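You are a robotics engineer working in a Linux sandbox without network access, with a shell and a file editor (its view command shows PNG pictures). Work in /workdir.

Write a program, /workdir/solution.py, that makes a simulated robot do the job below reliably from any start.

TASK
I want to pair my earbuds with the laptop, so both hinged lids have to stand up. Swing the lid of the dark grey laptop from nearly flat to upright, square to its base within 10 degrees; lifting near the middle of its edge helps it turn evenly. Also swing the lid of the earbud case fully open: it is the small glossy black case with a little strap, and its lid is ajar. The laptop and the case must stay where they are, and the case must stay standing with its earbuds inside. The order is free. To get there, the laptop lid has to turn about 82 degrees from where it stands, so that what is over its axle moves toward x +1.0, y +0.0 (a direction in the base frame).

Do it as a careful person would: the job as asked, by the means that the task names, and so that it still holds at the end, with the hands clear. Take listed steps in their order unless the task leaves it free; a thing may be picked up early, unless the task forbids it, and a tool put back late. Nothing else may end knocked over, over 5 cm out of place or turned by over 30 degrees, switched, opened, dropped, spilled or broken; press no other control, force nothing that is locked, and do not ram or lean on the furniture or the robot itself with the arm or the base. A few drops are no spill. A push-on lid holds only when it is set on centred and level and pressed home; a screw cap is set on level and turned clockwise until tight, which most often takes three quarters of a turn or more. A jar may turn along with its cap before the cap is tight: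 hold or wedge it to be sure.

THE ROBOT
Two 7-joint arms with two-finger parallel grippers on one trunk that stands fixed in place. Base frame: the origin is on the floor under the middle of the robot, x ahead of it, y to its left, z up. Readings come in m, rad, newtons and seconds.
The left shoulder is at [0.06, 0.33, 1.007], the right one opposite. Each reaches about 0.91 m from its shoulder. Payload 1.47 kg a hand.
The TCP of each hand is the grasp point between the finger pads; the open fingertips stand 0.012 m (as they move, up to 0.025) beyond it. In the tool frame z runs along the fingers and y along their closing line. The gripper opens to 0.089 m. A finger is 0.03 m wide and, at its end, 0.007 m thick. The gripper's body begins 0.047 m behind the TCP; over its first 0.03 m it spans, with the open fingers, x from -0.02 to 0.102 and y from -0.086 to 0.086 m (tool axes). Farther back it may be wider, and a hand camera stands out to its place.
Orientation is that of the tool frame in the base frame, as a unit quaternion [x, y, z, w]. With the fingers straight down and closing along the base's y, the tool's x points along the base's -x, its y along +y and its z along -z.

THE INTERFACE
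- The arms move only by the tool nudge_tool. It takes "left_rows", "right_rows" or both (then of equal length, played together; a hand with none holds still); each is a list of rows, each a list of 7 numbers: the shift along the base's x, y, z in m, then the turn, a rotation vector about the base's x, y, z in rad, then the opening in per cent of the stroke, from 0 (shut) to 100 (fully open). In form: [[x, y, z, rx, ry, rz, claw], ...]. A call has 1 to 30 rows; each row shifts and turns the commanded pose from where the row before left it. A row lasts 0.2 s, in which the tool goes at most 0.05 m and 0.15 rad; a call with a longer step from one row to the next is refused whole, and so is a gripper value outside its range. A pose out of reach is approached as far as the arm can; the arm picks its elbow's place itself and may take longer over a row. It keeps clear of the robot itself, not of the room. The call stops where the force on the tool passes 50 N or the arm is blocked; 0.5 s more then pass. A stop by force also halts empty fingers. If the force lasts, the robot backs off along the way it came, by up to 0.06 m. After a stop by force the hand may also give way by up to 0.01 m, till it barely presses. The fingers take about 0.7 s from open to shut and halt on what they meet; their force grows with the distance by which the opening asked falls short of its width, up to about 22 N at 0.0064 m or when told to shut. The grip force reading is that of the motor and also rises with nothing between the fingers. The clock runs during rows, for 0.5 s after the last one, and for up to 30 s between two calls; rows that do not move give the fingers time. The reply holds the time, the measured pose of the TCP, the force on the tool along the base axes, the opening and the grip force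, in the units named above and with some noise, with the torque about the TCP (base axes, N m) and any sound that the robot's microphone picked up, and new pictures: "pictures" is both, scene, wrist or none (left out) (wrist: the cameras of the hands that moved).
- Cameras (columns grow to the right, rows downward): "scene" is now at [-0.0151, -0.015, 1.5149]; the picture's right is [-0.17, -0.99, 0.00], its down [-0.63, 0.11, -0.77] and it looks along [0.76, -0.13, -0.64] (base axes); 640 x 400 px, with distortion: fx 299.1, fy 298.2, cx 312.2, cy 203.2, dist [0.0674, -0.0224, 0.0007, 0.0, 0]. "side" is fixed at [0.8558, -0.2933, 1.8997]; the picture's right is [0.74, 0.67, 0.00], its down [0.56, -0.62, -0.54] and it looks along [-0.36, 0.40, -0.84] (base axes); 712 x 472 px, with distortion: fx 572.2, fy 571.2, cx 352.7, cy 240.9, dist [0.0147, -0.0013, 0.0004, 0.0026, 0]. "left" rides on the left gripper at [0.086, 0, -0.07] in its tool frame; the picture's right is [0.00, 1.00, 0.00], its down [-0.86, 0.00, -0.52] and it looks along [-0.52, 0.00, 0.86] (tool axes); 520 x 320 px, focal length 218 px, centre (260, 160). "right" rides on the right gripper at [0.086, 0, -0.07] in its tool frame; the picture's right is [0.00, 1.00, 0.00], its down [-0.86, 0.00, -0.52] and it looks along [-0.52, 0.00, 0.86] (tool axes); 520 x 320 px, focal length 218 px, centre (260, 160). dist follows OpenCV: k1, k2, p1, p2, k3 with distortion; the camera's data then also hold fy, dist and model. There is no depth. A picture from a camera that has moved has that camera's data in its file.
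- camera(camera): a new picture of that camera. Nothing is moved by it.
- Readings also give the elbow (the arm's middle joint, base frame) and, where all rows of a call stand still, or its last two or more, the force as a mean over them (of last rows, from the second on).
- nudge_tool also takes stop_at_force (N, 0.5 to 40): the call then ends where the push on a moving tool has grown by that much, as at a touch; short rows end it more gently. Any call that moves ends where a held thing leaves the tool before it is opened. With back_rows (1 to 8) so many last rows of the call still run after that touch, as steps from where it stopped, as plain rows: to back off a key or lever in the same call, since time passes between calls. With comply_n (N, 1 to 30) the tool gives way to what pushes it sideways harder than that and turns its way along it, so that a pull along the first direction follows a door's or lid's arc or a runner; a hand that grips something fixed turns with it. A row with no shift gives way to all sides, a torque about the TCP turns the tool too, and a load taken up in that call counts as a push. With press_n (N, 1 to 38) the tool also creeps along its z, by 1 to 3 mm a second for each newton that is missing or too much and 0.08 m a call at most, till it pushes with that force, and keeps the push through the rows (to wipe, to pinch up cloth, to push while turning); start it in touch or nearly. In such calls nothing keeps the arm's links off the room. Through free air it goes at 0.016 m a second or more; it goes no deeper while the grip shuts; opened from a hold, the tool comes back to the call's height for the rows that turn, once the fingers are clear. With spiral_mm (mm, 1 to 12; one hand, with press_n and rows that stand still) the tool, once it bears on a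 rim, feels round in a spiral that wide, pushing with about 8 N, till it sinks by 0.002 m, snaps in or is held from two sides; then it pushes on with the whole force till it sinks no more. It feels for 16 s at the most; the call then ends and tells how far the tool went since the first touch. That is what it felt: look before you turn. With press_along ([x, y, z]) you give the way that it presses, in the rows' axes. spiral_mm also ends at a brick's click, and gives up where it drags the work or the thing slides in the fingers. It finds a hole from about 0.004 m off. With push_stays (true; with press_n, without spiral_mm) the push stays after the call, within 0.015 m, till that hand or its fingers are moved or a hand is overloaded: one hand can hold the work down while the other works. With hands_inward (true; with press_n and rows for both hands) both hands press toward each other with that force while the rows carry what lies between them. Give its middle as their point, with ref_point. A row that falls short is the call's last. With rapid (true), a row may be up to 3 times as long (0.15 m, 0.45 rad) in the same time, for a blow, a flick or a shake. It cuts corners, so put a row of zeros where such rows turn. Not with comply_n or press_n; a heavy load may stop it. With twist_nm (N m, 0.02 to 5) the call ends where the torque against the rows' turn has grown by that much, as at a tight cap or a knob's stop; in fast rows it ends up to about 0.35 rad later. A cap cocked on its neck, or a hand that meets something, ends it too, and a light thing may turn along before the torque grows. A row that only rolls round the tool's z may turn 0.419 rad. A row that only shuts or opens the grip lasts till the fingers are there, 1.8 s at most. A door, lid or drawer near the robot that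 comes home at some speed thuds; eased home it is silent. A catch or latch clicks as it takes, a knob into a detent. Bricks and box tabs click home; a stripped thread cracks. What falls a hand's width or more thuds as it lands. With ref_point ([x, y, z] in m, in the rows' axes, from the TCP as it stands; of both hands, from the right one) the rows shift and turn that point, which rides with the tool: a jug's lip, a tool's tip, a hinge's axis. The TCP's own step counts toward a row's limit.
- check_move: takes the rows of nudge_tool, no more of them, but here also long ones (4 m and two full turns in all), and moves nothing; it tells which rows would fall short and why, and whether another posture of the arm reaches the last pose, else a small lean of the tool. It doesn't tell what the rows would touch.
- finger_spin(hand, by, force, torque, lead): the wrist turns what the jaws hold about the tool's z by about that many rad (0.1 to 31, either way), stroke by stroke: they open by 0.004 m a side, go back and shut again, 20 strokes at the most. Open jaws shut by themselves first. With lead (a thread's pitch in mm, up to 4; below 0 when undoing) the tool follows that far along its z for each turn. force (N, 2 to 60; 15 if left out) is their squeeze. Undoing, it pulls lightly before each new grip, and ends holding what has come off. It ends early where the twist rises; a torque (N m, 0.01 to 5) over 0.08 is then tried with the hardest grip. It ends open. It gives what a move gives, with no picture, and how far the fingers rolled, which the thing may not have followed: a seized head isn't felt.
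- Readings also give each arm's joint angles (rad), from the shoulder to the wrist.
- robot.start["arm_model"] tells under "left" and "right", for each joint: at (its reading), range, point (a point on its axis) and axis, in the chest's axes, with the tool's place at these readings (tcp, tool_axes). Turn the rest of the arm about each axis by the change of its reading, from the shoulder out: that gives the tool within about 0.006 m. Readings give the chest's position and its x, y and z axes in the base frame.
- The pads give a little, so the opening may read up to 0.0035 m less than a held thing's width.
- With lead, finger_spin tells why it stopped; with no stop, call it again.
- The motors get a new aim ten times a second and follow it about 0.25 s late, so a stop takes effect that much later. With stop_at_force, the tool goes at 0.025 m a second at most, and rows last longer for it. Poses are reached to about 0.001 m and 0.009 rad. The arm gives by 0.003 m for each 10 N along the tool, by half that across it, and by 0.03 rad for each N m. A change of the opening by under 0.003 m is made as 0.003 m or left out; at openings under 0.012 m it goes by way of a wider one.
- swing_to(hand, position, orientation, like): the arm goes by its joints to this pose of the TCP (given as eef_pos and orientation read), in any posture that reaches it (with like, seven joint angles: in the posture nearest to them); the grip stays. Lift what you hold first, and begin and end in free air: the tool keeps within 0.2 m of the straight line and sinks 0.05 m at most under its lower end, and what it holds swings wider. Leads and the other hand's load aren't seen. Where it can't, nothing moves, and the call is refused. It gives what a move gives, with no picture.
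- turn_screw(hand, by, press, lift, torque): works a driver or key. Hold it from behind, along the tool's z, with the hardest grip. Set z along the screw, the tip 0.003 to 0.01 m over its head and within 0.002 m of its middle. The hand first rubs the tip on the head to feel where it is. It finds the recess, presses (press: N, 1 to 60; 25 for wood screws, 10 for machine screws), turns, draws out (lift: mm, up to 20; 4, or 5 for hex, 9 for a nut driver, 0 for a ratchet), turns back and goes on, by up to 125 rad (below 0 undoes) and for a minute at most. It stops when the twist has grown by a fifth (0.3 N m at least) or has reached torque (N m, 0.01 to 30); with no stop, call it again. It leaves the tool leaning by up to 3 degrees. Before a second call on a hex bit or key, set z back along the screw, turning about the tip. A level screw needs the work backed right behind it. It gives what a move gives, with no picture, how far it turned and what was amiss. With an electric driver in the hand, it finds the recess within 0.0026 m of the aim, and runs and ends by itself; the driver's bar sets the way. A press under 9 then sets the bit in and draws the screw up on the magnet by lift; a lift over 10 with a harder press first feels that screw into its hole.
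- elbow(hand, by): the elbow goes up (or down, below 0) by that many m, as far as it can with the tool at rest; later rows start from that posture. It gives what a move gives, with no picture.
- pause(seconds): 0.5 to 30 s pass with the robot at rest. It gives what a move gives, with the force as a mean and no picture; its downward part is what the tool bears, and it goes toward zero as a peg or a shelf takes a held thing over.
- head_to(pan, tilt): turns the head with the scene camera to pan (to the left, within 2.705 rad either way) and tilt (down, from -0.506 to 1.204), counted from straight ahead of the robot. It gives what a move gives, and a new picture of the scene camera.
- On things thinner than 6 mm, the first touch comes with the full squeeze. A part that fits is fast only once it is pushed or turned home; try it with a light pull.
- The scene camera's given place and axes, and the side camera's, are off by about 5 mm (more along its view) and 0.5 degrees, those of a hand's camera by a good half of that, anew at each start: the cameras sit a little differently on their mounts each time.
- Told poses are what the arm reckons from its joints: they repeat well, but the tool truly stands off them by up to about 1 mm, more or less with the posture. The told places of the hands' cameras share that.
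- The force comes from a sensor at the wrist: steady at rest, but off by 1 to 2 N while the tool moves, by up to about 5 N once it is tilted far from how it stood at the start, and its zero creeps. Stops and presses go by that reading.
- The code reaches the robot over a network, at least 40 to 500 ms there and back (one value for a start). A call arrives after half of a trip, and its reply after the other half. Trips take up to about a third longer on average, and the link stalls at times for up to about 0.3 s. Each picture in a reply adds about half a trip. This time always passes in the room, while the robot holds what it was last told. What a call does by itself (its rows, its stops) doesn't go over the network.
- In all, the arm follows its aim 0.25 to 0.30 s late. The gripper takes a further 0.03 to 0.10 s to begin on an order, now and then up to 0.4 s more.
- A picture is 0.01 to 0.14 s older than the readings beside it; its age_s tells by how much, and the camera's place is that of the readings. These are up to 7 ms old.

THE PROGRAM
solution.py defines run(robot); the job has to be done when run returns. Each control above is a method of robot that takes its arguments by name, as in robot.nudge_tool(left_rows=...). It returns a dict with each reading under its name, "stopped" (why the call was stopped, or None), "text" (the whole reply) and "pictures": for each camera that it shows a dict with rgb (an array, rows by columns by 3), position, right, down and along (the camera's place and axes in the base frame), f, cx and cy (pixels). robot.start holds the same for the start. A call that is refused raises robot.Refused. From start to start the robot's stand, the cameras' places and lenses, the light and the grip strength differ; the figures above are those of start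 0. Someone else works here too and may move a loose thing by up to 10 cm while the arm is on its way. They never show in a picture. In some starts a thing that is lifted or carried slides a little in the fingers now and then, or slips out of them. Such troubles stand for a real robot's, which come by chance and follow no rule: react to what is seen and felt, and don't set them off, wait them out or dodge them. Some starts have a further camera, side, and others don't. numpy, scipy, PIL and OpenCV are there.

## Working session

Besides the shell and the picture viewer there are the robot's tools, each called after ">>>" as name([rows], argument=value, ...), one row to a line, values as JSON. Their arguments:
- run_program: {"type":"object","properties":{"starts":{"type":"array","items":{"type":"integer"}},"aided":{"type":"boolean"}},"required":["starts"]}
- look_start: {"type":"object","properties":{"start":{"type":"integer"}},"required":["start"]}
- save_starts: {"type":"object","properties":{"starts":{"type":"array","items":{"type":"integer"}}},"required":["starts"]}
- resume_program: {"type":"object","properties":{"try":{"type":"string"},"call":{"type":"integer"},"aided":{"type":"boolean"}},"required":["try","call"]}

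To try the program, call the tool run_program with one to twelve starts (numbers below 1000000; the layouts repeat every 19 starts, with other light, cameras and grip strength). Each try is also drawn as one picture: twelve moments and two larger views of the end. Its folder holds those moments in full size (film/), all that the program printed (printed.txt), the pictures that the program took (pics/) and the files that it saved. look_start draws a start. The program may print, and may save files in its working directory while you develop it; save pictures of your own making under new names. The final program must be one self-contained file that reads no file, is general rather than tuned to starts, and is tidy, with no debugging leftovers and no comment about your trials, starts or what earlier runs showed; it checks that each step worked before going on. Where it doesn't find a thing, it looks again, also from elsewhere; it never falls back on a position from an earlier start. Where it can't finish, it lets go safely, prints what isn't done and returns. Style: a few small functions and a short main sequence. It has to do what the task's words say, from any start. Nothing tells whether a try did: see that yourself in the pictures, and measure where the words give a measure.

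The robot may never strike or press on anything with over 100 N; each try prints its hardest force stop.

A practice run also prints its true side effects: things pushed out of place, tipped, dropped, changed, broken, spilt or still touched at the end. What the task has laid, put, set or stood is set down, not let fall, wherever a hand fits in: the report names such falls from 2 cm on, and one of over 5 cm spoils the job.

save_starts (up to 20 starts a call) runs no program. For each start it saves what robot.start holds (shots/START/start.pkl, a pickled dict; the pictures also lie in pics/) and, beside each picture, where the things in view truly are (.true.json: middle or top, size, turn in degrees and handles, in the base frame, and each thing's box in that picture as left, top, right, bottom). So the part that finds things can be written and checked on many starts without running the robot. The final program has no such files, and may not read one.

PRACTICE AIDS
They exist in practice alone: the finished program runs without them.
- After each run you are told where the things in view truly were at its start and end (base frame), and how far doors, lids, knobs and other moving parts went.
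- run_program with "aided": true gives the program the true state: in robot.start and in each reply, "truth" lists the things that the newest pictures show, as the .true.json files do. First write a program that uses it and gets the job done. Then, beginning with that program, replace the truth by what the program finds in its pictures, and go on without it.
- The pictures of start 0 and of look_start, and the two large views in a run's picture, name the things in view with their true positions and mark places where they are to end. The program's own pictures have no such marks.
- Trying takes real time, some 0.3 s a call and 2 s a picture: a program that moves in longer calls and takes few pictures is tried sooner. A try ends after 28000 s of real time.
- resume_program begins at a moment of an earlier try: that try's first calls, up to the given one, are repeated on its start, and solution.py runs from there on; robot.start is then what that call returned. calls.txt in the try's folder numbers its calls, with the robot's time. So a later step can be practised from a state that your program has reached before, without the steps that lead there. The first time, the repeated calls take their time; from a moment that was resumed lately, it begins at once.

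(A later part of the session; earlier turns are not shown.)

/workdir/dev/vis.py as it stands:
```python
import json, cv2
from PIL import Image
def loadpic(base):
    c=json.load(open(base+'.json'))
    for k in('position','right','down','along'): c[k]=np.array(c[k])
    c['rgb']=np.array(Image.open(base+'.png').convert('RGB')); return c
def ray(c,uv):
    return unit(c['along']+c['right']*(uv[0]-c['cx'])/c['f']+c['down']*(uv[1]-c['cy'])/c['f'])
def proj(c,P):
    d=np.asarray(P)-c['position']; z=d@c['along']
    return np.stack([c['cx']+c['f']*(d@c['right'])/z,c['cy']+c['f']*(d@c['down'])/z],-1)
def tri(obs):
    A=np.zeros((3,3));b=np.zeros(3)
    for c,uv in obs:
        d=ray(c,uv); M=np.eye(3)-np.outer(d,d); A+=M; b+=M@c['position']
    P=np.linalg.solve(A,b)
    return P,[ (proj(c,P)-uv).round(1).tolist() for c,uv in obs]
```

>>> run_program(starts=[4,5,6,7,8,9,10,11,12,13,14,15], aided=true)

```text
start 4: the program ran to its end; ended at 65 s after 42 calls; force stops 0; side effects: none; picture: runs/012_start4/film.png
truly, at the start (base frame, m): laptop lid middle [0.632, -0.1, 0.965], turned to 8.3 degrees (shut 0.0, open 125.0); earbud case lid middle [0.606, 0.239, 0.99], turned to 29.9 degrees (shut 0.0, open 95.0)
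truly, at the end (base frame, m): laptop lid middle [0.754, -0.1, 1.068], turned to 89.8 degrees (shut 0.0, open 125.0); earbud case lid middle [0.626, 0.237, 0.986], turned to 95.0 degrees (shut 0.0, open 95.0); right earbud middle [0.601, 0.222, 0.969], turned -88.0 degrees; left earbud middle [0.601, 0.243, 0.963], turned -87.0 degrees; earbud case middle [0.6, 0.22, 0.948], turned -91.0 degrees; left control key middle [0.48, -0.353, 0.948], slid to -0.0 (shut 0.0, open 0.002); left shift key middle [0.5, -0.361, 0.949], slid to -0.0 (shut 0.0, open 0.002); caps lock key middle [0.521, -0.357, 0.95], slid to -0.0 (shut 0.0, open 0.002); function key middle [0.48, -0.377, 0.948], slid to -0.0 (shut 0.0, open 0.002); tab key middle [0.542, -0.354, 0.952], slid to -0.0 (shut 0.0, open 0.002); backtick key middle [0.563, -0.349, 0.953], slid to -0.0 (shut 0.0, open 0.002); a key middle [0.521, -0.383, 0.95], slid to -0.0 (shut 0.0, open 0.002); z key middle [0.5, -0.392, 0.949], slid to -0.0 (shut 0.0, open 0.002); left alt key middle [0.48, -0.401, 0.948], slid to -0.0 (shut 0.0, open 0.002); q key middle [0.542, -0.377, 0.952], slid to -0.0 (shut 0.0, open 0.002); one key middle [0.563, -0.368, 0.953], slid to -0.0 (shut 0.0, open 0.002)
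truly, parts that move: laptop lid turns from 0 (shut) to 125 (open) degrees: 8.3 at the start, 8.3 to 89.8 on the way, 89.8 at the end; earbud case lid turns from 0 (shut) to 95 (open) degrees: 29.9 at the start, 29.8 to 95 on the way, 95 at the end; phone side key slides from 0 (shut) to 1 (open) mm: -0 at the start, -0 to -0 on the way, -0 at the end; left control key slides from 0 (shut) to 2 (open) mm: -0 at the start, -0 to -0 on the way, -0 at the end; left shift key slides from 0 (shut) to 2 (open) mm: -0 at the start, -0 to -0 on the way, -0 at the end; caps lock key slides from 0 (shut) to 2 (open) mm: -0 at the start, -0 to -0 on the way, -0 at the end; function key slides from 0 (shut) to 2 (open) mm: -0 at the start, -0 to -0 on the way, -0 at the end; tab key slides from 0 (shut) to 2 (open) mm: -0 at the start, -0 to -0 on the way, -0 at the end
[1.08, -0.267, -1.072, 2.513, -0.955, -0.054, 1.018]
[([0.752, -0.1, 0.946], 89.8), ([0.612, 0.234, 0.973], 95.0)]

start 5: the program ran to its end; ended at 60 s after 42 calls; force stops 0; side effects: none; picture: runs/012_start5/film.png
truly, at the start (base frame, m): laptop lid middle [0.682, -0.1, 0.965], turned to 8.3 degrees (shut 0.0, open 125.0); earbud case lid middle [0.656, 0.239, 0.99], turned to 29.9 degrees (shut 0.0, open 95.0)
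truly, at the end (base frame, m): laptop lid middle [0.804, -0.1, 1.068], turned to 89.8 degrees (shut 0.0, open 125.0); earbud case lid middle [0.676, 0.237, 0.986], turned to 95.0 degrees (shut 0.0, open 95.0); right earbud middle [0.651, 0.222, 0.969], turned -88.0 degrees; left earbud middle [0.651, 0.243, 0.963], turned -87.0 degrees; earbud case middle [0.65, 0.22, 0.948], turned -91.0 degrees; left control key middle [0.53, -0.353, 0.948], slid to -0.0 (shut 0.0, open 0.002); left shift key middle [0.55, -0.361, 0.949], slid to -0.0 (shut 0.0, open 0.002); function key middle [0.53, -0.377, 0.948], slid to -0.0 (shut 0.0, open 0.002); caps lock key middle [0.571, -0.357, 0.95], slid to -0.0 (shut 0.0, open 0.002); tab key middle [0.592, -0.354, 0.952], slid to -0.0 (shut 0.0, open 0.002); left alt key middle [0.53, -0.401, 0.948], slid to -0.0 (shut 0.0, open 0.002); z key middle [0.55, -0.392, 0.949], slid to -0.0 (shut 0.0, open 0.002); a key middle [0.571, -0.383, 0.95], slid to -0.0 (shut 0.0, open 0.002); phone middle [0.9, 0.243, 1.072], turned -90.0 degrees; backtick key middle [0.613, -0.349, 0.953], slid to -0.0 (shut 0.0, open 0.002); q key middle [0.592, -0.377, 0.952], slid to -0.0 (shut 0.0, open 0.002)
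truly, parts that move: laptop lid turns from 0 (shut) to 125 (open) degrees: 8.3 at the start, 8.3 to 89.8 on the way, 89.8 at the end; earbud case lid turns from 0 (shut) to 95 (open) degrees: 29.9 at the start, 29.8 to 95 on the way, 95 at the end; left control key slides from 0 (shut) to 2 (open) mm: -0 at the start, -0 to -0 on the way, -0 at the end; left shift key slides from 0 (shut) to 2 (open) mm: -0 at the start, -0 to -0 on the way, -0 at the end; function key slides from 0 (shut) to 2 (open) mm: -0 at the start, -0 to -0 on the way, -0 at the end; caps lock key slides from 0 (shut) to 2 (open) mm: -0 at the start, -0 to -0 on the way, -0 at the end; tab key slides from 0 (shut) to 2 (open) mm: -0 at the start, -0 to -0 on the way, -0 at the end; left alt key slides from 0 (shut) to 2 (open) mm: -0 at the start, -0 to -0 on the way, -0 at the end
[1.637, -0.194, -1.557, 2.409, -0.463, -0.077, 0.59]
[([0.802, -0.1, 0.946], 89.8), ([0.662, 0.234, 0.973], 95.0)]

start 6: the program ran to its end; ended at 68 s after 42 calls; force stops 0; side effects: none; picture: runs/012_start6/film.png
truly, at the start (base frame, m): laptop lid middle [0.732, -0.05, 0.965], turned to 8.3 degrees (shut 0.0, open 125.0); earbud case lid middle [0.706, 0.289, 0.99], turned to 29.9 degrees (shut 0.0, open 95.0)
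truly, at the end (base frame, m): laptop lid middle [0.854, -0.05, 1.068], turned to 89.8 degrees (shut 0.0, open 125.0); earbud case lid middle [0.719, 0.289, 0.99], turned to 70.3 degrees (shut 0.0, open 95.0); right earbud middle [0.7, 0.272, 0.969], turned -88.0 degrees; left earbud middle [0.701, 0.293, 0.963], turned -87.0 degrees; earbud case middle [0.7, 0.27, 0.948], turned -91.0 degrees; left control key middle [0.58, -0.303, 0.948], slid to -0.0 (shut 0.0, open 0.002); function key middle [0.58, -0.327, 0.948], slid to -0.0 (shut 0.0, open 0.002); left shift key middle [0.6, -0.311, 0.949], slid to -0.0 (shut 0.0, open 0.002); left alt key middle [0.58, -0.351, 0.948], slid to -0.0 (shut 0.0, open 0.002); caps lock key middle [0.621, -0.307, 0.95], slid to -0.0 (shut 0.0, open 0.002); z key middle [0.6, -0.342, 0.949], slid to -0.0 (shut 0.0, open 0.002); phone middle [0.95, 0.293, 1.072], turned -90.0 degrees; a key middle [0.621, -0.333, 0.95], slid to -0.0 (shut 0.0, open 0.002); x key middle [0.6, -0.361, 0.949], slid to -0.0 (shut 0.0, open 0.002); tab key middle [0.642, -0.304, 0.952], slid to -0.0 (shut 0.0, open 0.002); s key middle [0.621, -0.351, 0.95], slid to -0.0 (shut 0.0, open 0.002)
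truly, parts that move: laptop lid turns from 0 (shut) to 125 (open) degrees: 8.3 at the start, 8.3 to 89.8 on the way, 89.8 at the end; earbud case lid turns from 0 (shut) to 95 (open) degrees: 29.9 at the start, 29.7 to 70.3 on the way, 70.3 at the end; left control key slides from 0 (shut) to 2 (open) mm: -0 at the start, -0 to -0 on the way, -0 at the end; function key slides from 0 (shut) to 2 (open) mm: -0 at the start, -0 to -0 on the way, -0 at the end; left shift key slides from 0 (shut) to 2 (open) mm: -0 at the start, -0 to -0 on the way, -0 at the end; left alt key slides from 0 (shut) to 2 (open) mm: -0 at the start, -0 to -0 on the way, -0 at the end; caps lock key slides from 0 (shut) to 2 (open) mm: -0 at the start, -0 to -0 on the way, -0 at the end; z key slides from 0 (shut) to 2 (open) mm: -0 at the start, -0 to -0 on the way, -0 at the end
[0.091, 0.319, -0.305, 1.785, -2.075, -0.497, 2.269]
['left hand out of reach, approached as far as the arm can: row 20 (row 20: the arm is stretched; short by 0.003 m and 0.0 rad)']
[([0.852, -0.05, 0.946], 89.8), ([0.712, 0.284, 0.973], 70.3)]

start 7: the program ran to its end; ended at 73 s after 42 calls; force stops 0; side effects: none; picture: runs/012_start7/film.png
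truly, at the start (base frame, m): laptop lid middle [0.632, -0.1, 0.965], turned to 8.3 degrees (shut 0.0, open 125.0); earbud case lid middle [0.606, 0.239, 0.99], turned to 29.9 degrees (shut 0.0, open 95.0)
truly, at the end (base frame, m): laptop lid middle [0.754, -0.1, 1.068], turned to 89.9 degrees (shut 0.0, open 125.0); earbud case lid middle [0.626, 0.237, 0.986], turned to 95.0 degrees (shut 0.0, open 95.0); right earbud middle [0.601, 0.222, 0.969], turned -88.0 degrees; left earbud middle [0.601, 0.243, 0.963], turned -87.0 degrees; earbud case middle [0.6, 0.22, 0.948], turned -91.0 degrees; left control key middle [0.48, -0.353, 0.948], slid to -0.0 (shut 0.0, open 0.002); left shift key middle [0.5, -0.361, 0.949], slid to -0.0 (shut 0.0, open 0.002); caps lock key middle [0.521, -0.357, 0.95], slid to -0.0 (shut 0.0, open 0.002); function key middle [0.48, -0.377, 0.948], slid to -0.0 (shut 0.0, open 0.002); tab key middle [0.542, -0.354, 0.952], slid to -0.0 (shut 0.0, open 0.002); backtick key middle [0.563, -0.349, 0.953], slid to -0.0 (shut 0.0, open 0.002); a key middle [0.521, -0.383, 0.95], slid to -0.0 (shut 0.0, open 0.002); z key middle [0.5, -0.392, 0.949], slid to -0.0 (shut 0.0, open 0.002); left alt key middle [0.48, -0.401, 0.948], slid to -0.0 (shut 0.0, open 0.002); q key middle [0.542, -0.377, 0.952], slid to -0.0 (shut 0.0, open 0.002); one key middle [0.563, -0.368, 0.953], slid to -0.0 (shut 0.0, open 0.002)
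truly, parts that move: laptop lid turns from 0 (shut) to 125 (open) degrees: 8.3 at the start, 8.3 to 89.9 on the way, 89.9 at the end; earbud case lid turns from 0 (shut) to 95 (open) degrees: 29.9 at the start, 29.7 to 95 on the way, 95 at the end; phone side key slides from 0 (shut) to 1 (open) mm: -0 at the start, -0 to -0 on the way, -0 at the end; left control key slides from 0 (shut) to 2 (open) mm: -0 at the start, -0 to -0 on the way, -0 at the end; left shift key slides from 0 (shut) to 2 (open) mm: -0 at the start, -0 to -0 on the way, -0 at the end; caps lock key slides from 0 (shut) to 2 (open) mm: -0 at the start, -0 to -0 on the way, -0 at the end; function key slides from 0 (shut) to 2 (open) mm: -0 at the start, -0 to -0 on the way, -0 at the end; tab key slides from 0 (shut) to 2 (open) mm: -0 at the start, -0 to -0 on the way, -0 at the end
[1.077, -0.264, -1.073, 2.517, -0.944, -0.065, 0.997]
[([0.752, -0.1, 0.946], 89.9), ([0.612, 0.234, 0.973], 95.0)]

start 8: the program ran to its end; ended at 62 s after 42 calls; force stops 0; side effects: none; picture: runs/012_start8/film.png
truly, at the start (base frame, m): laptop lid middle [0.682, -0.1, 0.965], turned to 8.3 degrees (shut 0.0, open 125.0); earbud case lid middle [0.656, 0.239, 0.99], turned to 29.9 degrees (shut 0.0, open 95.0)
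truly, at the end (base frame, m): laptop lid middle [0.804, -0.1, 1.068], turned to 90.0 degrees (shut 0.0, open 125.0); earbud case lid middle [0.676, 0.237, 0.986], turned to 95.0 degrees (shut 0.0, open 95.0); right earbud middle [0.651, 0.222, 0.969], turned -88.0 degrees; left earbud middle [0.651, 0.243, 0.963], turned -87.0 degrees; earbud case middle [0.65, 0.22, 0.948], turned -91.0 degrees; left control key middle [0.53, -0.353, 0.948], slid to -0.0 (shut 0.0, open 0.002); left shift key middle [0.55, -0.361, 0.949], slid to -0.0 (shut 0.0, open 0.002); function key middle [0.53, -0.377, 0.948], slid to -0.0 (shut 0.0, open 0.002); caps lock key middle [0.571, -0.357, 0.95], slid to -0.0 (shut 0.0, open 0.002); tab key middle [0.592, -0.354, 0.952], slid to -0.0 (shut 0.0, open 0.002); left alt key middle [0.53, -0.401, 0.948], slid to -0.0 (shut 0.0, open 0.002); z key middle [0.55, -0.392, 0.949], slid to -0.0 (shut 0.0, open 0.002); phone middle [0.9, 0.243, 1.072], turned -90.0 degrees; a key middle [0.571, -0.383, 0.95], slid to -0.0 (shut 0.0, open 0.002); backtick key middle [0.613, -0.349, 0.953], slid to -0.0 (shut 0.0, open 0.002); q key middle [0.592, -0.377, 0.952], slid to -0.0 (shut 0.0, open 0.002)
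truly, parts that move: laptop lid turns from 0 (shut) to 125 (open) degrees: 8.3 at the start, 8.3 to 90 on the way, 90 at the end; earbud case lid turns from 0 (shut) to 95 (open) degrees: 29.9 at the start, 29.8 to 95 on the way, 95 at the end; left control key slides from 0 (shut) to 2 (open) mm: -0 at the start, -0 to -0 on the way, -0 at the end; left shift key slides from 0 (shut) to 2 (open) mm: -0 at the start, -0 to -0 on the way, -0 at the end; function key slides from 0 (shut) to 2 (open) mm: -0 at the start, -0 to -0 on the way, -0 at the end; caps lock key slides from 0 (shut) to 2 (open) mm: -0 at the start, -0 to -0 on the way, -0 at the end; tab key slides from 0 (shut) to 2 (open) mm: -0 at the start, -0 to -0 on the way, -0 at the end; left alt key slides from 0 (shut) to 2 (open) mm: -0 at the start, -0 to -0 on the way, -0 at the end
[1.637, -0.202, -1.562, 2.407, -0.482, -0.075, 0.599]
[([0.802, -0.1, 0.946], 90.0), ([0.662, 0.234, 0.973], 95.0)]

start 9: the program ran to its end; ended at 66 s after 42 calls; force stops 0; side effects: none; picture: runs/012_start9/film.png
truly, at the start (base frame, m): laptop lid middle [0.632, -0.1, 0.965], turned to 8.3 degrees (shut 0.0, open 125.0); earbud case lid middle [0.606, 0.239, 0.99], turned to 29.9 degrees (shut 0.0, open 95.0)
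truly, at the end (base frame, m): laptop lid middle [0.754, -0.1, 1.068], turned to 90.0 degrees (shut 0.0, open 125.0); earbud case lid middle [0.626, 0.237, 0.986], turned to 95.0 degrees (shut 0.0, open 95.0); right earbud middle [0.601, 0.221, 0.969], turned -88.0 degrees; left earbud middle [0.601, 0.243, 0.963], turned -86.0 degrees; earbud case middle [0.6, 0.22, 0.948], turned -91.0 degrees; left control key middle [0.48, -0.353, 0.948], slid to -0.0 (shut 0.0, open 0.002); left shift key middle [0.5, -0.361, 0.949], slid to -0.0 (shut 0.0, open 0.002); caps lock key middle [0.521, -0.357, 0.95], slid to -0.0 (shut 0.0, open 0.002); function key middle [0.48, -0.377, 0.948], slid to -0.0 (shut 0.0, open 0.002); tab key middle [0.542, -0.354, 0.952], slid to -0.0 (shut 0.0, open 0.002); backtick key middle [0.563, -0.349, 0.953], slid to -0.0 (shut 0.0, open 0.002); a key middle [0.521, -0.383, 0.95], slid to -0.0 (shut 0.0, open 0.002); z key middle [0.5, -0.392, 0.949], slid to -0.0 (shut 0.0, open 0.002); q key middle [0.542, -0.377, 0.952], slid to -0.0 (shut 0.0, open 0.002); left alt key middle [0.48, -0.401, 0.948], slid to -0.0 (shut 0.0, open 0.002); one key middle [0.563, -0.368, 0.953], slid to -0.0 (shut 0.0, open 0.002)
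truly, parts that move: laptop lid turns from 0 (shut) to 125 (open) degrees: 8.3 at the start, 8.3 to 90 on the way, 90 at the end; earbud case lid turns from 0 (shut) to 95 (open) degrees: 29.9 at the start, 29.7 to 95 on the way, 95 at the end; left control key slides from 0 (shut) to 2 (open) mm: -0 at the start, -0 to -0 on the way, -0 at the end; left shift key slides from 0 (shut) to 2 (open) mm: -0 at the start, -0 to -0 on the way, -0 at the end; caps lock key slides from 0 (shut) to 2 (open) mm: -0 at the start, -0 to -0 on the way, -0 at the end; function key slides from 0 (shut) to 2 (open) mm: -0 at the start, -0 to -0 on the way, -0 at the end; tab key slides from 0 (shut) to 2 (open) mm: -0 at the start, -0 to -0 on the way, -0 at the end; backtick key slides from 0 (shut) to 2 (open) mm: -0 at the start, -0 to -0 on the way, -0 at the end
[1.087, -0.271, -1.077, 2.515, -0.939, -0.051, 1.0]
[([0.752, -0.1, 0.946], 90.0), ([0.612, 0.234, 0.973], 95.0)]

start 10: the program ran to its end; ended at 78 s after 42 calls; force stops 0; side effects: none; picture: runs/012_start10/film.png
truly, at the start (base frame, m): laptop lid middle [0.682, -0.1, 0.965], turned to 8.3 degrees (shut 0.0, open 125.0); earbud case lid middle [0.656, 0.239, 0.99], turned to 29.9 degrees (shut 0.0, open 95.0)
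truly, at the end (base frame, m): laptop lid middle [0.804, -0.1, 1.068], turned to 89.7 degrees (shut 0.0, open 125.0); earbud case lid middle [0.676, 0.237, 0.986], turned to 95.0 degrees (shut 0.0, open 95.0); right earbud middle [0.651, 0.221, 0.969], turned -88.0 degrees; left earbud middle [0.651, 0.243, 0.963], turned -87.0 degrees; earbud case middle [0.65, 0.22, 0.948], turned -91.0 degrees; left control key middle [0.53, -0.353, 0.948], slid to -0.0 (shut 0.0, open 0.002); left shift key middle [0.55, -0.361, 0.949], slid to -0.0 (shut 0.0, open 0.002); function key middle [0.53, -0.377, 0.948], slid to -0.0 (shut 0.0, open 0.002); caps lock key middle [0.571, -0.357, 0.95], slid to -0.0 (shut 0.0, open 0.002); tab key middle [0.592, -0.354, 0.952], slid to -0.0 (shut 0.0, open 0.002); left alt key middle [0.53, -0.401, 0.948], slid to -0.0 (shut 0.0, open 0.002); z key middle [0.55, -0.392, 0.949], slid to -0.0 (shut 0.0, open 0.002); phone middle [0.9, 0.243, 1.072], turned -90.0 degrees; a key middle [0.571, -0.383, 0.95], slid to -0.0 (shut 0.0, open 0.002); backtick key middle [0.613, -0.349, 0.953], slid to -0.0 (shut 0.0, open 0.002); q key middle [0.592, -0.377, 0.952], slid to -0.0 (shut 0.0, open 0.002)
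truly, parts that move: laptop lid turns from 0 (shut) to 125 (open) degrees: 8.3 at the start, 8.3 to 89.7 on the way, 89.7 at the end; earbud case lid turns from 0 (shut) to 95 (open) degrees: 29.9 at the start, 29.7 to 95 on the way, 95 at the end; left control key slides from 0 (shut) to 2 (open) mm: -0 at the start, -0 to -0 on the way, -0 at the end; left shift key slides from 0 (shut) to 2 (open) mm: -0 at the start, -0 to -0 on the way, -0 at the end; function key slides from 0 (shut) to 2 (open) mm: -0 at the start, -0 to -0 on the way, -0 at the end; caps lock key slides from 0 (shut) to 2 (open) mm: -0 at the start, -0 to -0 on the way, -0 at the end; tab key slides from 0 (shut) to 2 (open) mm: -0 at the start, -0 to -0 on the way, -0 at the end; left alt key slides from 0 (shut) to 2 (open) mm: -0 at the start, -0 to -0 on the way, -0 at the end
[1.628, -0.201, -1.569, 2.402, -0.593, -0.073, 0.698]
[([0.802, -0.1, 0.946], 89.7), ([0.662, 0.234, 0.973], 95.0)]

start 11: the program ran to its end; ended at 68 s after 42 calls; force stops 0; side effects: none; picture: runs/012_start11/film.png
truly, at the start (base frame, m): laptop lid middle [0.632, -0.1, 0.965], turned to 8.3 degrees (shut 0.0, open 125.0); earbud case lid middle [0.606, 0.239, 0.99], turned to 29.9 degrees (shut 0.0, open 95.0)
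truly, at the end (base frame, m): laptop lid middle [0.754, -0.1, 1.068], turned to 89.9 degrees (shut 0.0, open 125.0); earbud case lid middle [0.626, 0.237, 0.986], turned to 95.0 degrees (shut 0.0, open 95.0); right earbud middle [0.601, 0.222, 0.969], turned -88.0 degrees; left earbud middle [0.601, 0.243, 0.963], turned -87.0 degrees; earbud case middle [0.6, 0.22, 0.948], turned -91.0 degrees; left control key middle [0.48, -0.353, 0.948], slid to -0.0 (shut 0.0, open 0.002); left shift key middle [0.5, -0.361, 0.949], slid to -0.0 (shut 0.0, open 0.002); caps lock key middle [0.521, -0.357, 0.95], slid to -0.0 (shut 0.0, open 0.002); function key middle [0.48, -0.377, 0.948], slid to -0.0 (shut 0.0, open 0.002); tab key middle [0.542, -0.354, 0.952], slid to -0.0 (shut 0.0, open 0.002); backtick key middle [0.563, -0.349, 0.953], slid to -0.0 (shut 0.0, open 0.002); a key middle [0.521, -0.383, 0.95], slid to -0.0 (shut 0.0, open 0.002); z key middle [0.5, -0.392, 0.949], slid to -0.0 (shut 0.0, open 0.002); left alt key middle [0.48, -0.401, 0.948], slid to -0.0 (shut 0.0, open 0.002); q key middle [0.542, -0.377, 0.952], slid to -0.0 (shut 0.0, open 0.002); one key middle [0.563, -0.368, 0.953], slid to -0.0 (shut 0.0, open 0.002)
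truly, parts that move: laptop lid turns from 0 (shut) to 125 (open) degrees: 8.3 at the start, 8.3 to 89.9 on the way, 89.9 at the end; earbud case lid turns from 0 (shut) to 95 (open) degrees: 29.9 at the start, 29.7 to 95 on the way, 95 at the end; phone side key slides from 0 (shut) to 1 (open) mm: -0 at the start, -0 to -0 on the way, -0 at the end; left control key slides from 0 (shut) to 2 (open) mm: -0 at the start, -0 to -0 on the way, -0 at the end; left shift key slides from 0 (shut) to 2 (open) mm: -0 at the start, -0 to -0 on the way, -0 at the end; caps lock key slides from 0 (shut) to 2 (open) mm: -0 at the start, -0 to -0 on the way, -0 at the end; function key slides from 0 (shut) to 2 (open) mm: -0 at the start, -0 to -0 on the way, -0 at the end; tab key slides from 0 (shut) to 2 (open) mm: -0 at the start, -0 to -0 on the way, -0 at the end
[1.044, -0.258, -1.03, 2.522, -0.906, -0.056, 0.979]
[([0.752, -0.1, 0.946], 89.9), ([0.612, 0.234, 0.973], 95.0)]

start 12: the program ran to its end; ended at 71 s after 42 calls; force stops 0; side effects: none; picture: runs/012_start12/film.png
truly, at the start (base frame, m): laptop lid middle [0.682, -0.1, 0.965], turned to 8.3 degrees (shut 0.0, open 125.0); earbud case lid middle [0.656, 0.239, 0.99], turned to 29.9 degrees (shut 0.0, open 95.0)
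truly, at the end (base frame, m): laptop lid middle [0.803, -0.1, 1.068], turned to 89.5 degrees (shut 0.0, open 125.0); earbud case lid middle [0.676, 0.237, 0.986], turned to 95.0 degrees (shut 0.0, open 95.0); right earbud middle [0.651, 0.221, 0.969], turned -88.0 degrees; left earbud middle [0.651, 0.243, 0.963], turned -87.0 degrees; earbud case middle [0.65, 0.22, 0.948], turned -91.0 degrees; left control key middle [0.53, -0.353, 0.948], slid to -0.0 (shut 0.0, open 0.002); left shift key middle [0.55, -0.361, 0.949], slid to -0.0 (shut 0.0, open 0.002); function key middle [0.53, -0.377, 0.948], slid to -0.0 (shut 0.0, open 0.002); caps lock key middle [0.571, -0.357, 0.95], slid to -0.0 (shut 0.0, open 0.002); tab key middle [0.592, -0.354, 0.952], slid to -0.0 (shut 0.0, open 0.002); left alt key middle [0.53, -0.401, 0.948], slid to -0.0 (shut 0.0, open 0.002); z key middle [0.55, -0.392, 0.949], slid to -0.0 (shut 0.0, open 0.002); phone middle [0.9, 0.243, 1.072], turned -90.0 degrees; a key middle [0.571, -0.383, 0.95], slid to -0.0 (shut 0.0, open 0.002); backtick key middle [0.613, -0.349, 0.953], slid to -0.0 (shut 0.0, open 0.002); q key middle [0.592, -0.377, 0.952], slid to -0.0 (shut 0.0, open 0.002)
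truly, parts that move: laptop lid turns from 0 (shut) to 125 (open) degrees: 8.3 at the start, 8.3 to 89.5 on the way, 89.5 at the end; earbud case lid turns from 0 (shut) to 95 (open) degrees: 29.9 at the start, 29.7 to 95 on the way, 95 at the end; left control key slides from 0 (shut) to 2 (open) mm: -0 at the start, -0 to -0 on the way, -0 at the end; left shift key slides from 0 (shut) to 2 (open) mm: -0 at the start, -0 to -0 on the way, -0 at the end; function key slides from 0 (shut) to 2 (open) mm: -0 at the start, -0 to -0 on the way, -0 at the end; caps lock key slides from 0 (shut) to 2 (open) mm: -0 at the start, -0 to -0 on the way, -0 at the end; tab key slides from 0 (shut) to 2 (open) mm: -0 at the start, -0 to -0 on the way, -0 at the end; left alt key slides from 0 (shut) to 2 (open) mm: -0 at the start, -0 to -0 on the way, -0 at the end
[1.635, -0.202, -1.559, 2.398, -0.489, -0.061, 0.609]
[([0.802, -0.1, 0.946], 89.5), ([0.662, 0.234, 0.973], 95.0)]

start 13: the program ran to its end; ended at 78 s after 42 calls; force stops 0; side effects: none; picture: runs/012_start13/film.png
truly, at the start (base frame, m): laptop lid middle [0.682, -0.1, 0.965], turned to 8.3 degrees (shut 0.0, open 125.0); earbud case lid middle [0.656, 0.239, 0.99], turned to 29.9 degrees (shut 0.0, open 95.0)
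truly, at the end (base frame, m): laptop lid middle [0.804, -0.1, 1.068], turned to 89.8 degrees (shut 0.0, open 125.0); earbud case lid middle [0.676, 0.237, 0.986], turned to 95.0 degrees (shut 0.0, open 95.0); right earbud middle [0.651, 0.222, 0.969], turned -88.0 degrees; left earbud middle [0.651, 0.243, 0.963], turned -86.0 degrees; earbud case middle [0.65, 0.22, 0.948], turned -91.0 degrees; left control key middle [0.53, -0.353, 0.948], slid to -0.0 (shut 0.0, open 0.002); left shift key middle [0.55, -0.361, 0.949], slid to -0.0 (shut 0.0, open 0.002); function key middle [0.53, -0.377, 0.948], slid to -0.0 (shut 0.0, open 0.002); caps lock key middle [0.571, -0.357, 0.95], slid to -0.0 (shut 0.0, open 0.002); tab key middle [0.592, -0.354, 0.952], slid to -0.0 (shut 0.0, open 0.002); left alt key middle [0.53, -0.401, 0.948], slid to -0.0 (shut 0.0, open 0.002); z key middle [0.55, -0.392, 0.949], slid to -0.0 (shut 0.0, open 0.002); a key middle [0.571, -0.383, 0.95], slid to -0.0 (shut 0.0, open 0.002); phone middle [0.9, 0.243, 1.072], turned -90.0 degrees; backtick key middle [0.613, -0.349, 0.953], slid to -0.0 (shut 0.0, open 0.002); q key middle [0.592, -0.377, 0.952], slid to -0.0 (shut 0.0, open 0.002)
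truly, parts that move: laptop lid turns from 0 (shut) to 125 (open) degrees: 8.3 at the start, 8.3 to 89.8 on the way, 89.8 at the end; earbud case lid turns from 0 (shut) to 95 (open) degrees: 29.9 at the start, 29.7 to 95 on the way, 95 at the end; left control key slides from 0 (shut) to 2 (open) mm: -0 at the start, -0 to -0 on the way, -0 at the end; left shift key slides from 0 (shut) to 2 (open) mm: -0 at the start, -0 to -0 on the way, -0 at the end; function key slides from 0 (shut) to 2 (open) mm: -0 at the start, -0 to -0 on the way, -0 at the end; caps lock key slides from 0 (shut) to 2 (open) mm: -0 at the start, -0 to -0 on the way, -0 at the end; tab key slides from 0 (shut) to 2 (open) mm: -0 at the start, -0 to -0 on the way, -0 at the end; left alt key slides from 0 (shut) to 2 (open) mm: -0 at the start, -0 to -0 on the way, -0 at the end
[1.653, -0.204, -1.585, 2.4, -0.52, -0.073, 0.632]
[([0.802, -0.1, 0.946], 89.8), ([0.662, 0.234, 0.973], 95.0)]

start 14: the program ran to its end; ended at 78 s after 42 calls; force stops 0; side effects: none; picture: runs/012_start14/film.png
truly, at the start (base frame, m): laptop lid middle [0.682, -0.1, 0.965], turned to 8.3 degrees (shut 0.0, open 125.0); earbud case lid middle [0.656, 0.239, 0.99], turned to 29.9 degrees (shut 0.0, open 95.0)
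truly, at the end (base frame, m): laptop lid middle [0.804, -0.1, 1.068], turned to 89.9 degrees (shut 0.0, open 125.0); earbud case lid middle [0.676, 0.237, 0.986], turned to 95.0 degrees (shut 0.0, open 95.0); right earbud middle [0.651, 0.222, 0.969], turned -88.0 degrees; left earbud middle [0.651, 0.243, 0.963], turned -87.0 degrees; earbud case middle [0.65, 0.22, 0.948], turned -91.0 degrees; left control key middle [0.53, -0.353, 0.948], slid to -0.0 (shut 0.0, open 0.002); left shift key middle [0.55, -0.361, 0.949], slid to -0.0 (shut 0.0, open 0.002); function key middle [0.53, -0.377, 0.948], slid to -0.0 (shut 0.0, open 0.002); caps lock key middle [0.571, -0.357, 0.95], slid to -0.0 (shut 0.0, open 0.002); tab key middle [0.592, -0.354, 0.952], slid to -0.0 (shut 0.0, open 0.002); left alt key middle [0.53, -0.401, 0.948], slid to -0.0 (shut 0.0, open 0.002); z key middle [0.55, -0.392, 0.949], slid to -0.0 (shut 0.0, open 0.002); phone side key middle [0.908, 0.218, 1.109], slid to -0.0 (shut 0.0, open 0.001); phone middle [0.9, 0.243, 1.072], turned -90.0 degrees; a key middle [0.571, -0.383, 0.95], slid to -0.0 (shut 0.0, open 0.002); backtick key middle [0.613, -0.349, 0.953], slid to -0.0 (shut 0.0, open 0.002)
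truly, parts that move: laptop lid turns from 0 (shut) to 125 (open) degrees: 8.3 at the start, 8.3 to 89.9 on the way, 89.9 at the end; earbud case lid turns from 0 (shut) to 95 (open) degrees: 29.9 at the start, 29.7 to 95 on the way, 95 at the end; left control key slides from 0 (shut) to 2 (open) mm: -0 at the start, -0 to -0 on the way, -0 at the end; left shift key slides from 0 (shut) to 2 (open) mm: -0 at the start, -0 to -0 on the way, -0 at the end; function key slides from 0 (shut) to 2 (open) mm: -0 at the start, -0 to -0 on the way, -0 at the end; caps lock key slides from 0 (shut) to 2 (open) mm: -0 at the start, -0 to -0 on the way, -0 at the end; tab key slides from 0 (shut) to 2 (open) mm: -0 at the start, -0 to -0 on the way, -0 at the end; left alt key slides from 0 (shut) to 2 (open) mm: -0 at the start, -0 to -0 on the way, -0 at the end
[1.653, -0.201, -1.59, 2.393, -0.592, -0.065, 0.7]
[([0.802, -0.1, 0.946], 89.9), ([0.662, 0.234, 0.973], 95.0)]

start 15: the program ran to its end; ended at 68 s after 42 calls; force stops 0; side effects: none; picture: runs/012_start15/film.png
truly, at the start (base frame, m): laptop lid middle [0.682, -0.1, 0.965], turned to 8.3 degrees (shut 0.0, open 125.0); earbud case lid middle [0.656, 0.239, 0.99], turned to 29.9 degrees (shut 0.0, open 95.0)
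truly, at the end (base frame, m): laptop lid middle [0.803, -0.1, 1.068], turned to 89.7 degrees (shut 0.0, open 125.0); earbud case lid middle [0.676, 0.237, 0.986], turned to 95.0 degrees (shut 0.0, open 95.0); right earbud middle [0.651, 0.221, 0.969], turned -88.0 degrees; left earbud middle [0.651, 0.243, 0.963], turned -87.0 degrees; earbud case middle [0.65, 0.22, 0.948], turned -91.0 degrees; left control key middle [0.53, -0.353, 0.948], slid to -0.0 (shut 0.0, open 0.002); left shift key middle [0.55, -0.361, 0.949], slid to -0.0 (shut 0.0, open 0.002); function key middle [0.53, -0.377, 0.948], slid to -0.0 (shut 0.0, open 0.002); caps lock key middle [0.571, -0.357, 0.95], slid to -0.0 (shut 0.0, open 0.002); tab key middle [0.592, -0.354, 0.952], slid to -0.0 (shut 0.0, open 0.002); left alt key middle [0.53, -0.401, 0.948], slid to -0.0 (shut 0.0, open 0.002); z key middle [0.55, -0.392, 0.949], slid to -0.0 (shut 0.0, open 0.002); phone side key middle [0.908, 0.218, 1.109], slid to -0.0 (shut 0.0, open 0.001); phone middle [0.9, 0.243, 1.072], turned -90.0 degrees; a key middle [0.571, -0.383, 0.95], slid to -0.0 (shut 0.0, open 0.002); backtick key middle [0.613, -0.349, 0.953], slid to -0.0 (shut 0.0, open 0.002)
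truly, parts that move: laptop lid turns from 0 (shut) to 125 (open) degrees: 8.3 at the start, 8.3 to 89.7 on the way, 89.7 at the end; earbud case lid turns from 0 (shut) to 95 (open) degrees: 29.9 at the start, 29.7 to 95 on the way, 95 at the end; left control key slides from 0 (shut) to 2 (open) mm: -0 at the start, -0 to -0 on the way, -0 at the end; left shift key slides from 0 (shut) to 2 (open) mm: -0 at the start, -0 to -0 on the way, -0 at the end; function key slides from 0 (shut) to 2 (open) mm: -0 at the start, -0 to -0 on the way, -0 at the end; caps lock key slides from 0 (shut) to 2 (open) mm: -0 at the start, -0 to -0 on the way, -0 at the end; tab key slides from 0 (shut) to 2 (open) mm: -0 at the start, -0 to -0 on the way, -0 at the end; left alt key slides from 0 (shut) to 2 (open) mm: -0 at the start, -0 to -0 on the way, -0 at the end
[1.625, -0.202, -1.557, 2.4, -0.538, -0.065, 0.648]
[([0.802, -0.1, 0.946], 89.7), ([0.662, 0.234, 0.973], 95.0)]
```

```bash
cd /workdir; cat > dev/data.py <<'EOF'
exec(open('/workdir/dev/lib.py').read()); exec(open('/workdir/dev/vis.py').read())
import glob
def load(run):
    return {int(f.split('start')[1].split('/')[0]):pickle.load(open(f,'rb')) for f in glob.glob(f'/workdir/runs/{run}_start*/data.pkl')}
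def truth(D,name):
    for k in D:
        for x in D[k]['truth']:
            if x['name']==name: return x
EOF
python3 - <<'EOF'
exec(open('dev/data.py').read())
A=load('012')
W=Image.new('RGB',(165*12,165*7))
for i,s in enumerate(sorted(A)):
    D=A[s]; o=np.array(truth(D,'earbud case lid')['pivot'])+[-0.01,-0.005,-0.003]
    for j,k in enumerate(['survey_l','survey_r','mid','close0','pre','above','after0']):
        c=D[k]; u,v=proj(c,o); h=0.052*218/((o-c['position'])@c['along'])
        im=Image.fromarray(c['rgb']).resize((165,165),Image.BICUBIC,box=(max(0,u-h),max(0,v-h),u+h,v+h)).point(lambda v:min(255,300*(v/255)**0.65))
        W.paste(im,(165*i,165*j))
W.save('/tmp/a.png')
EOF
```

```text
(no output)
```

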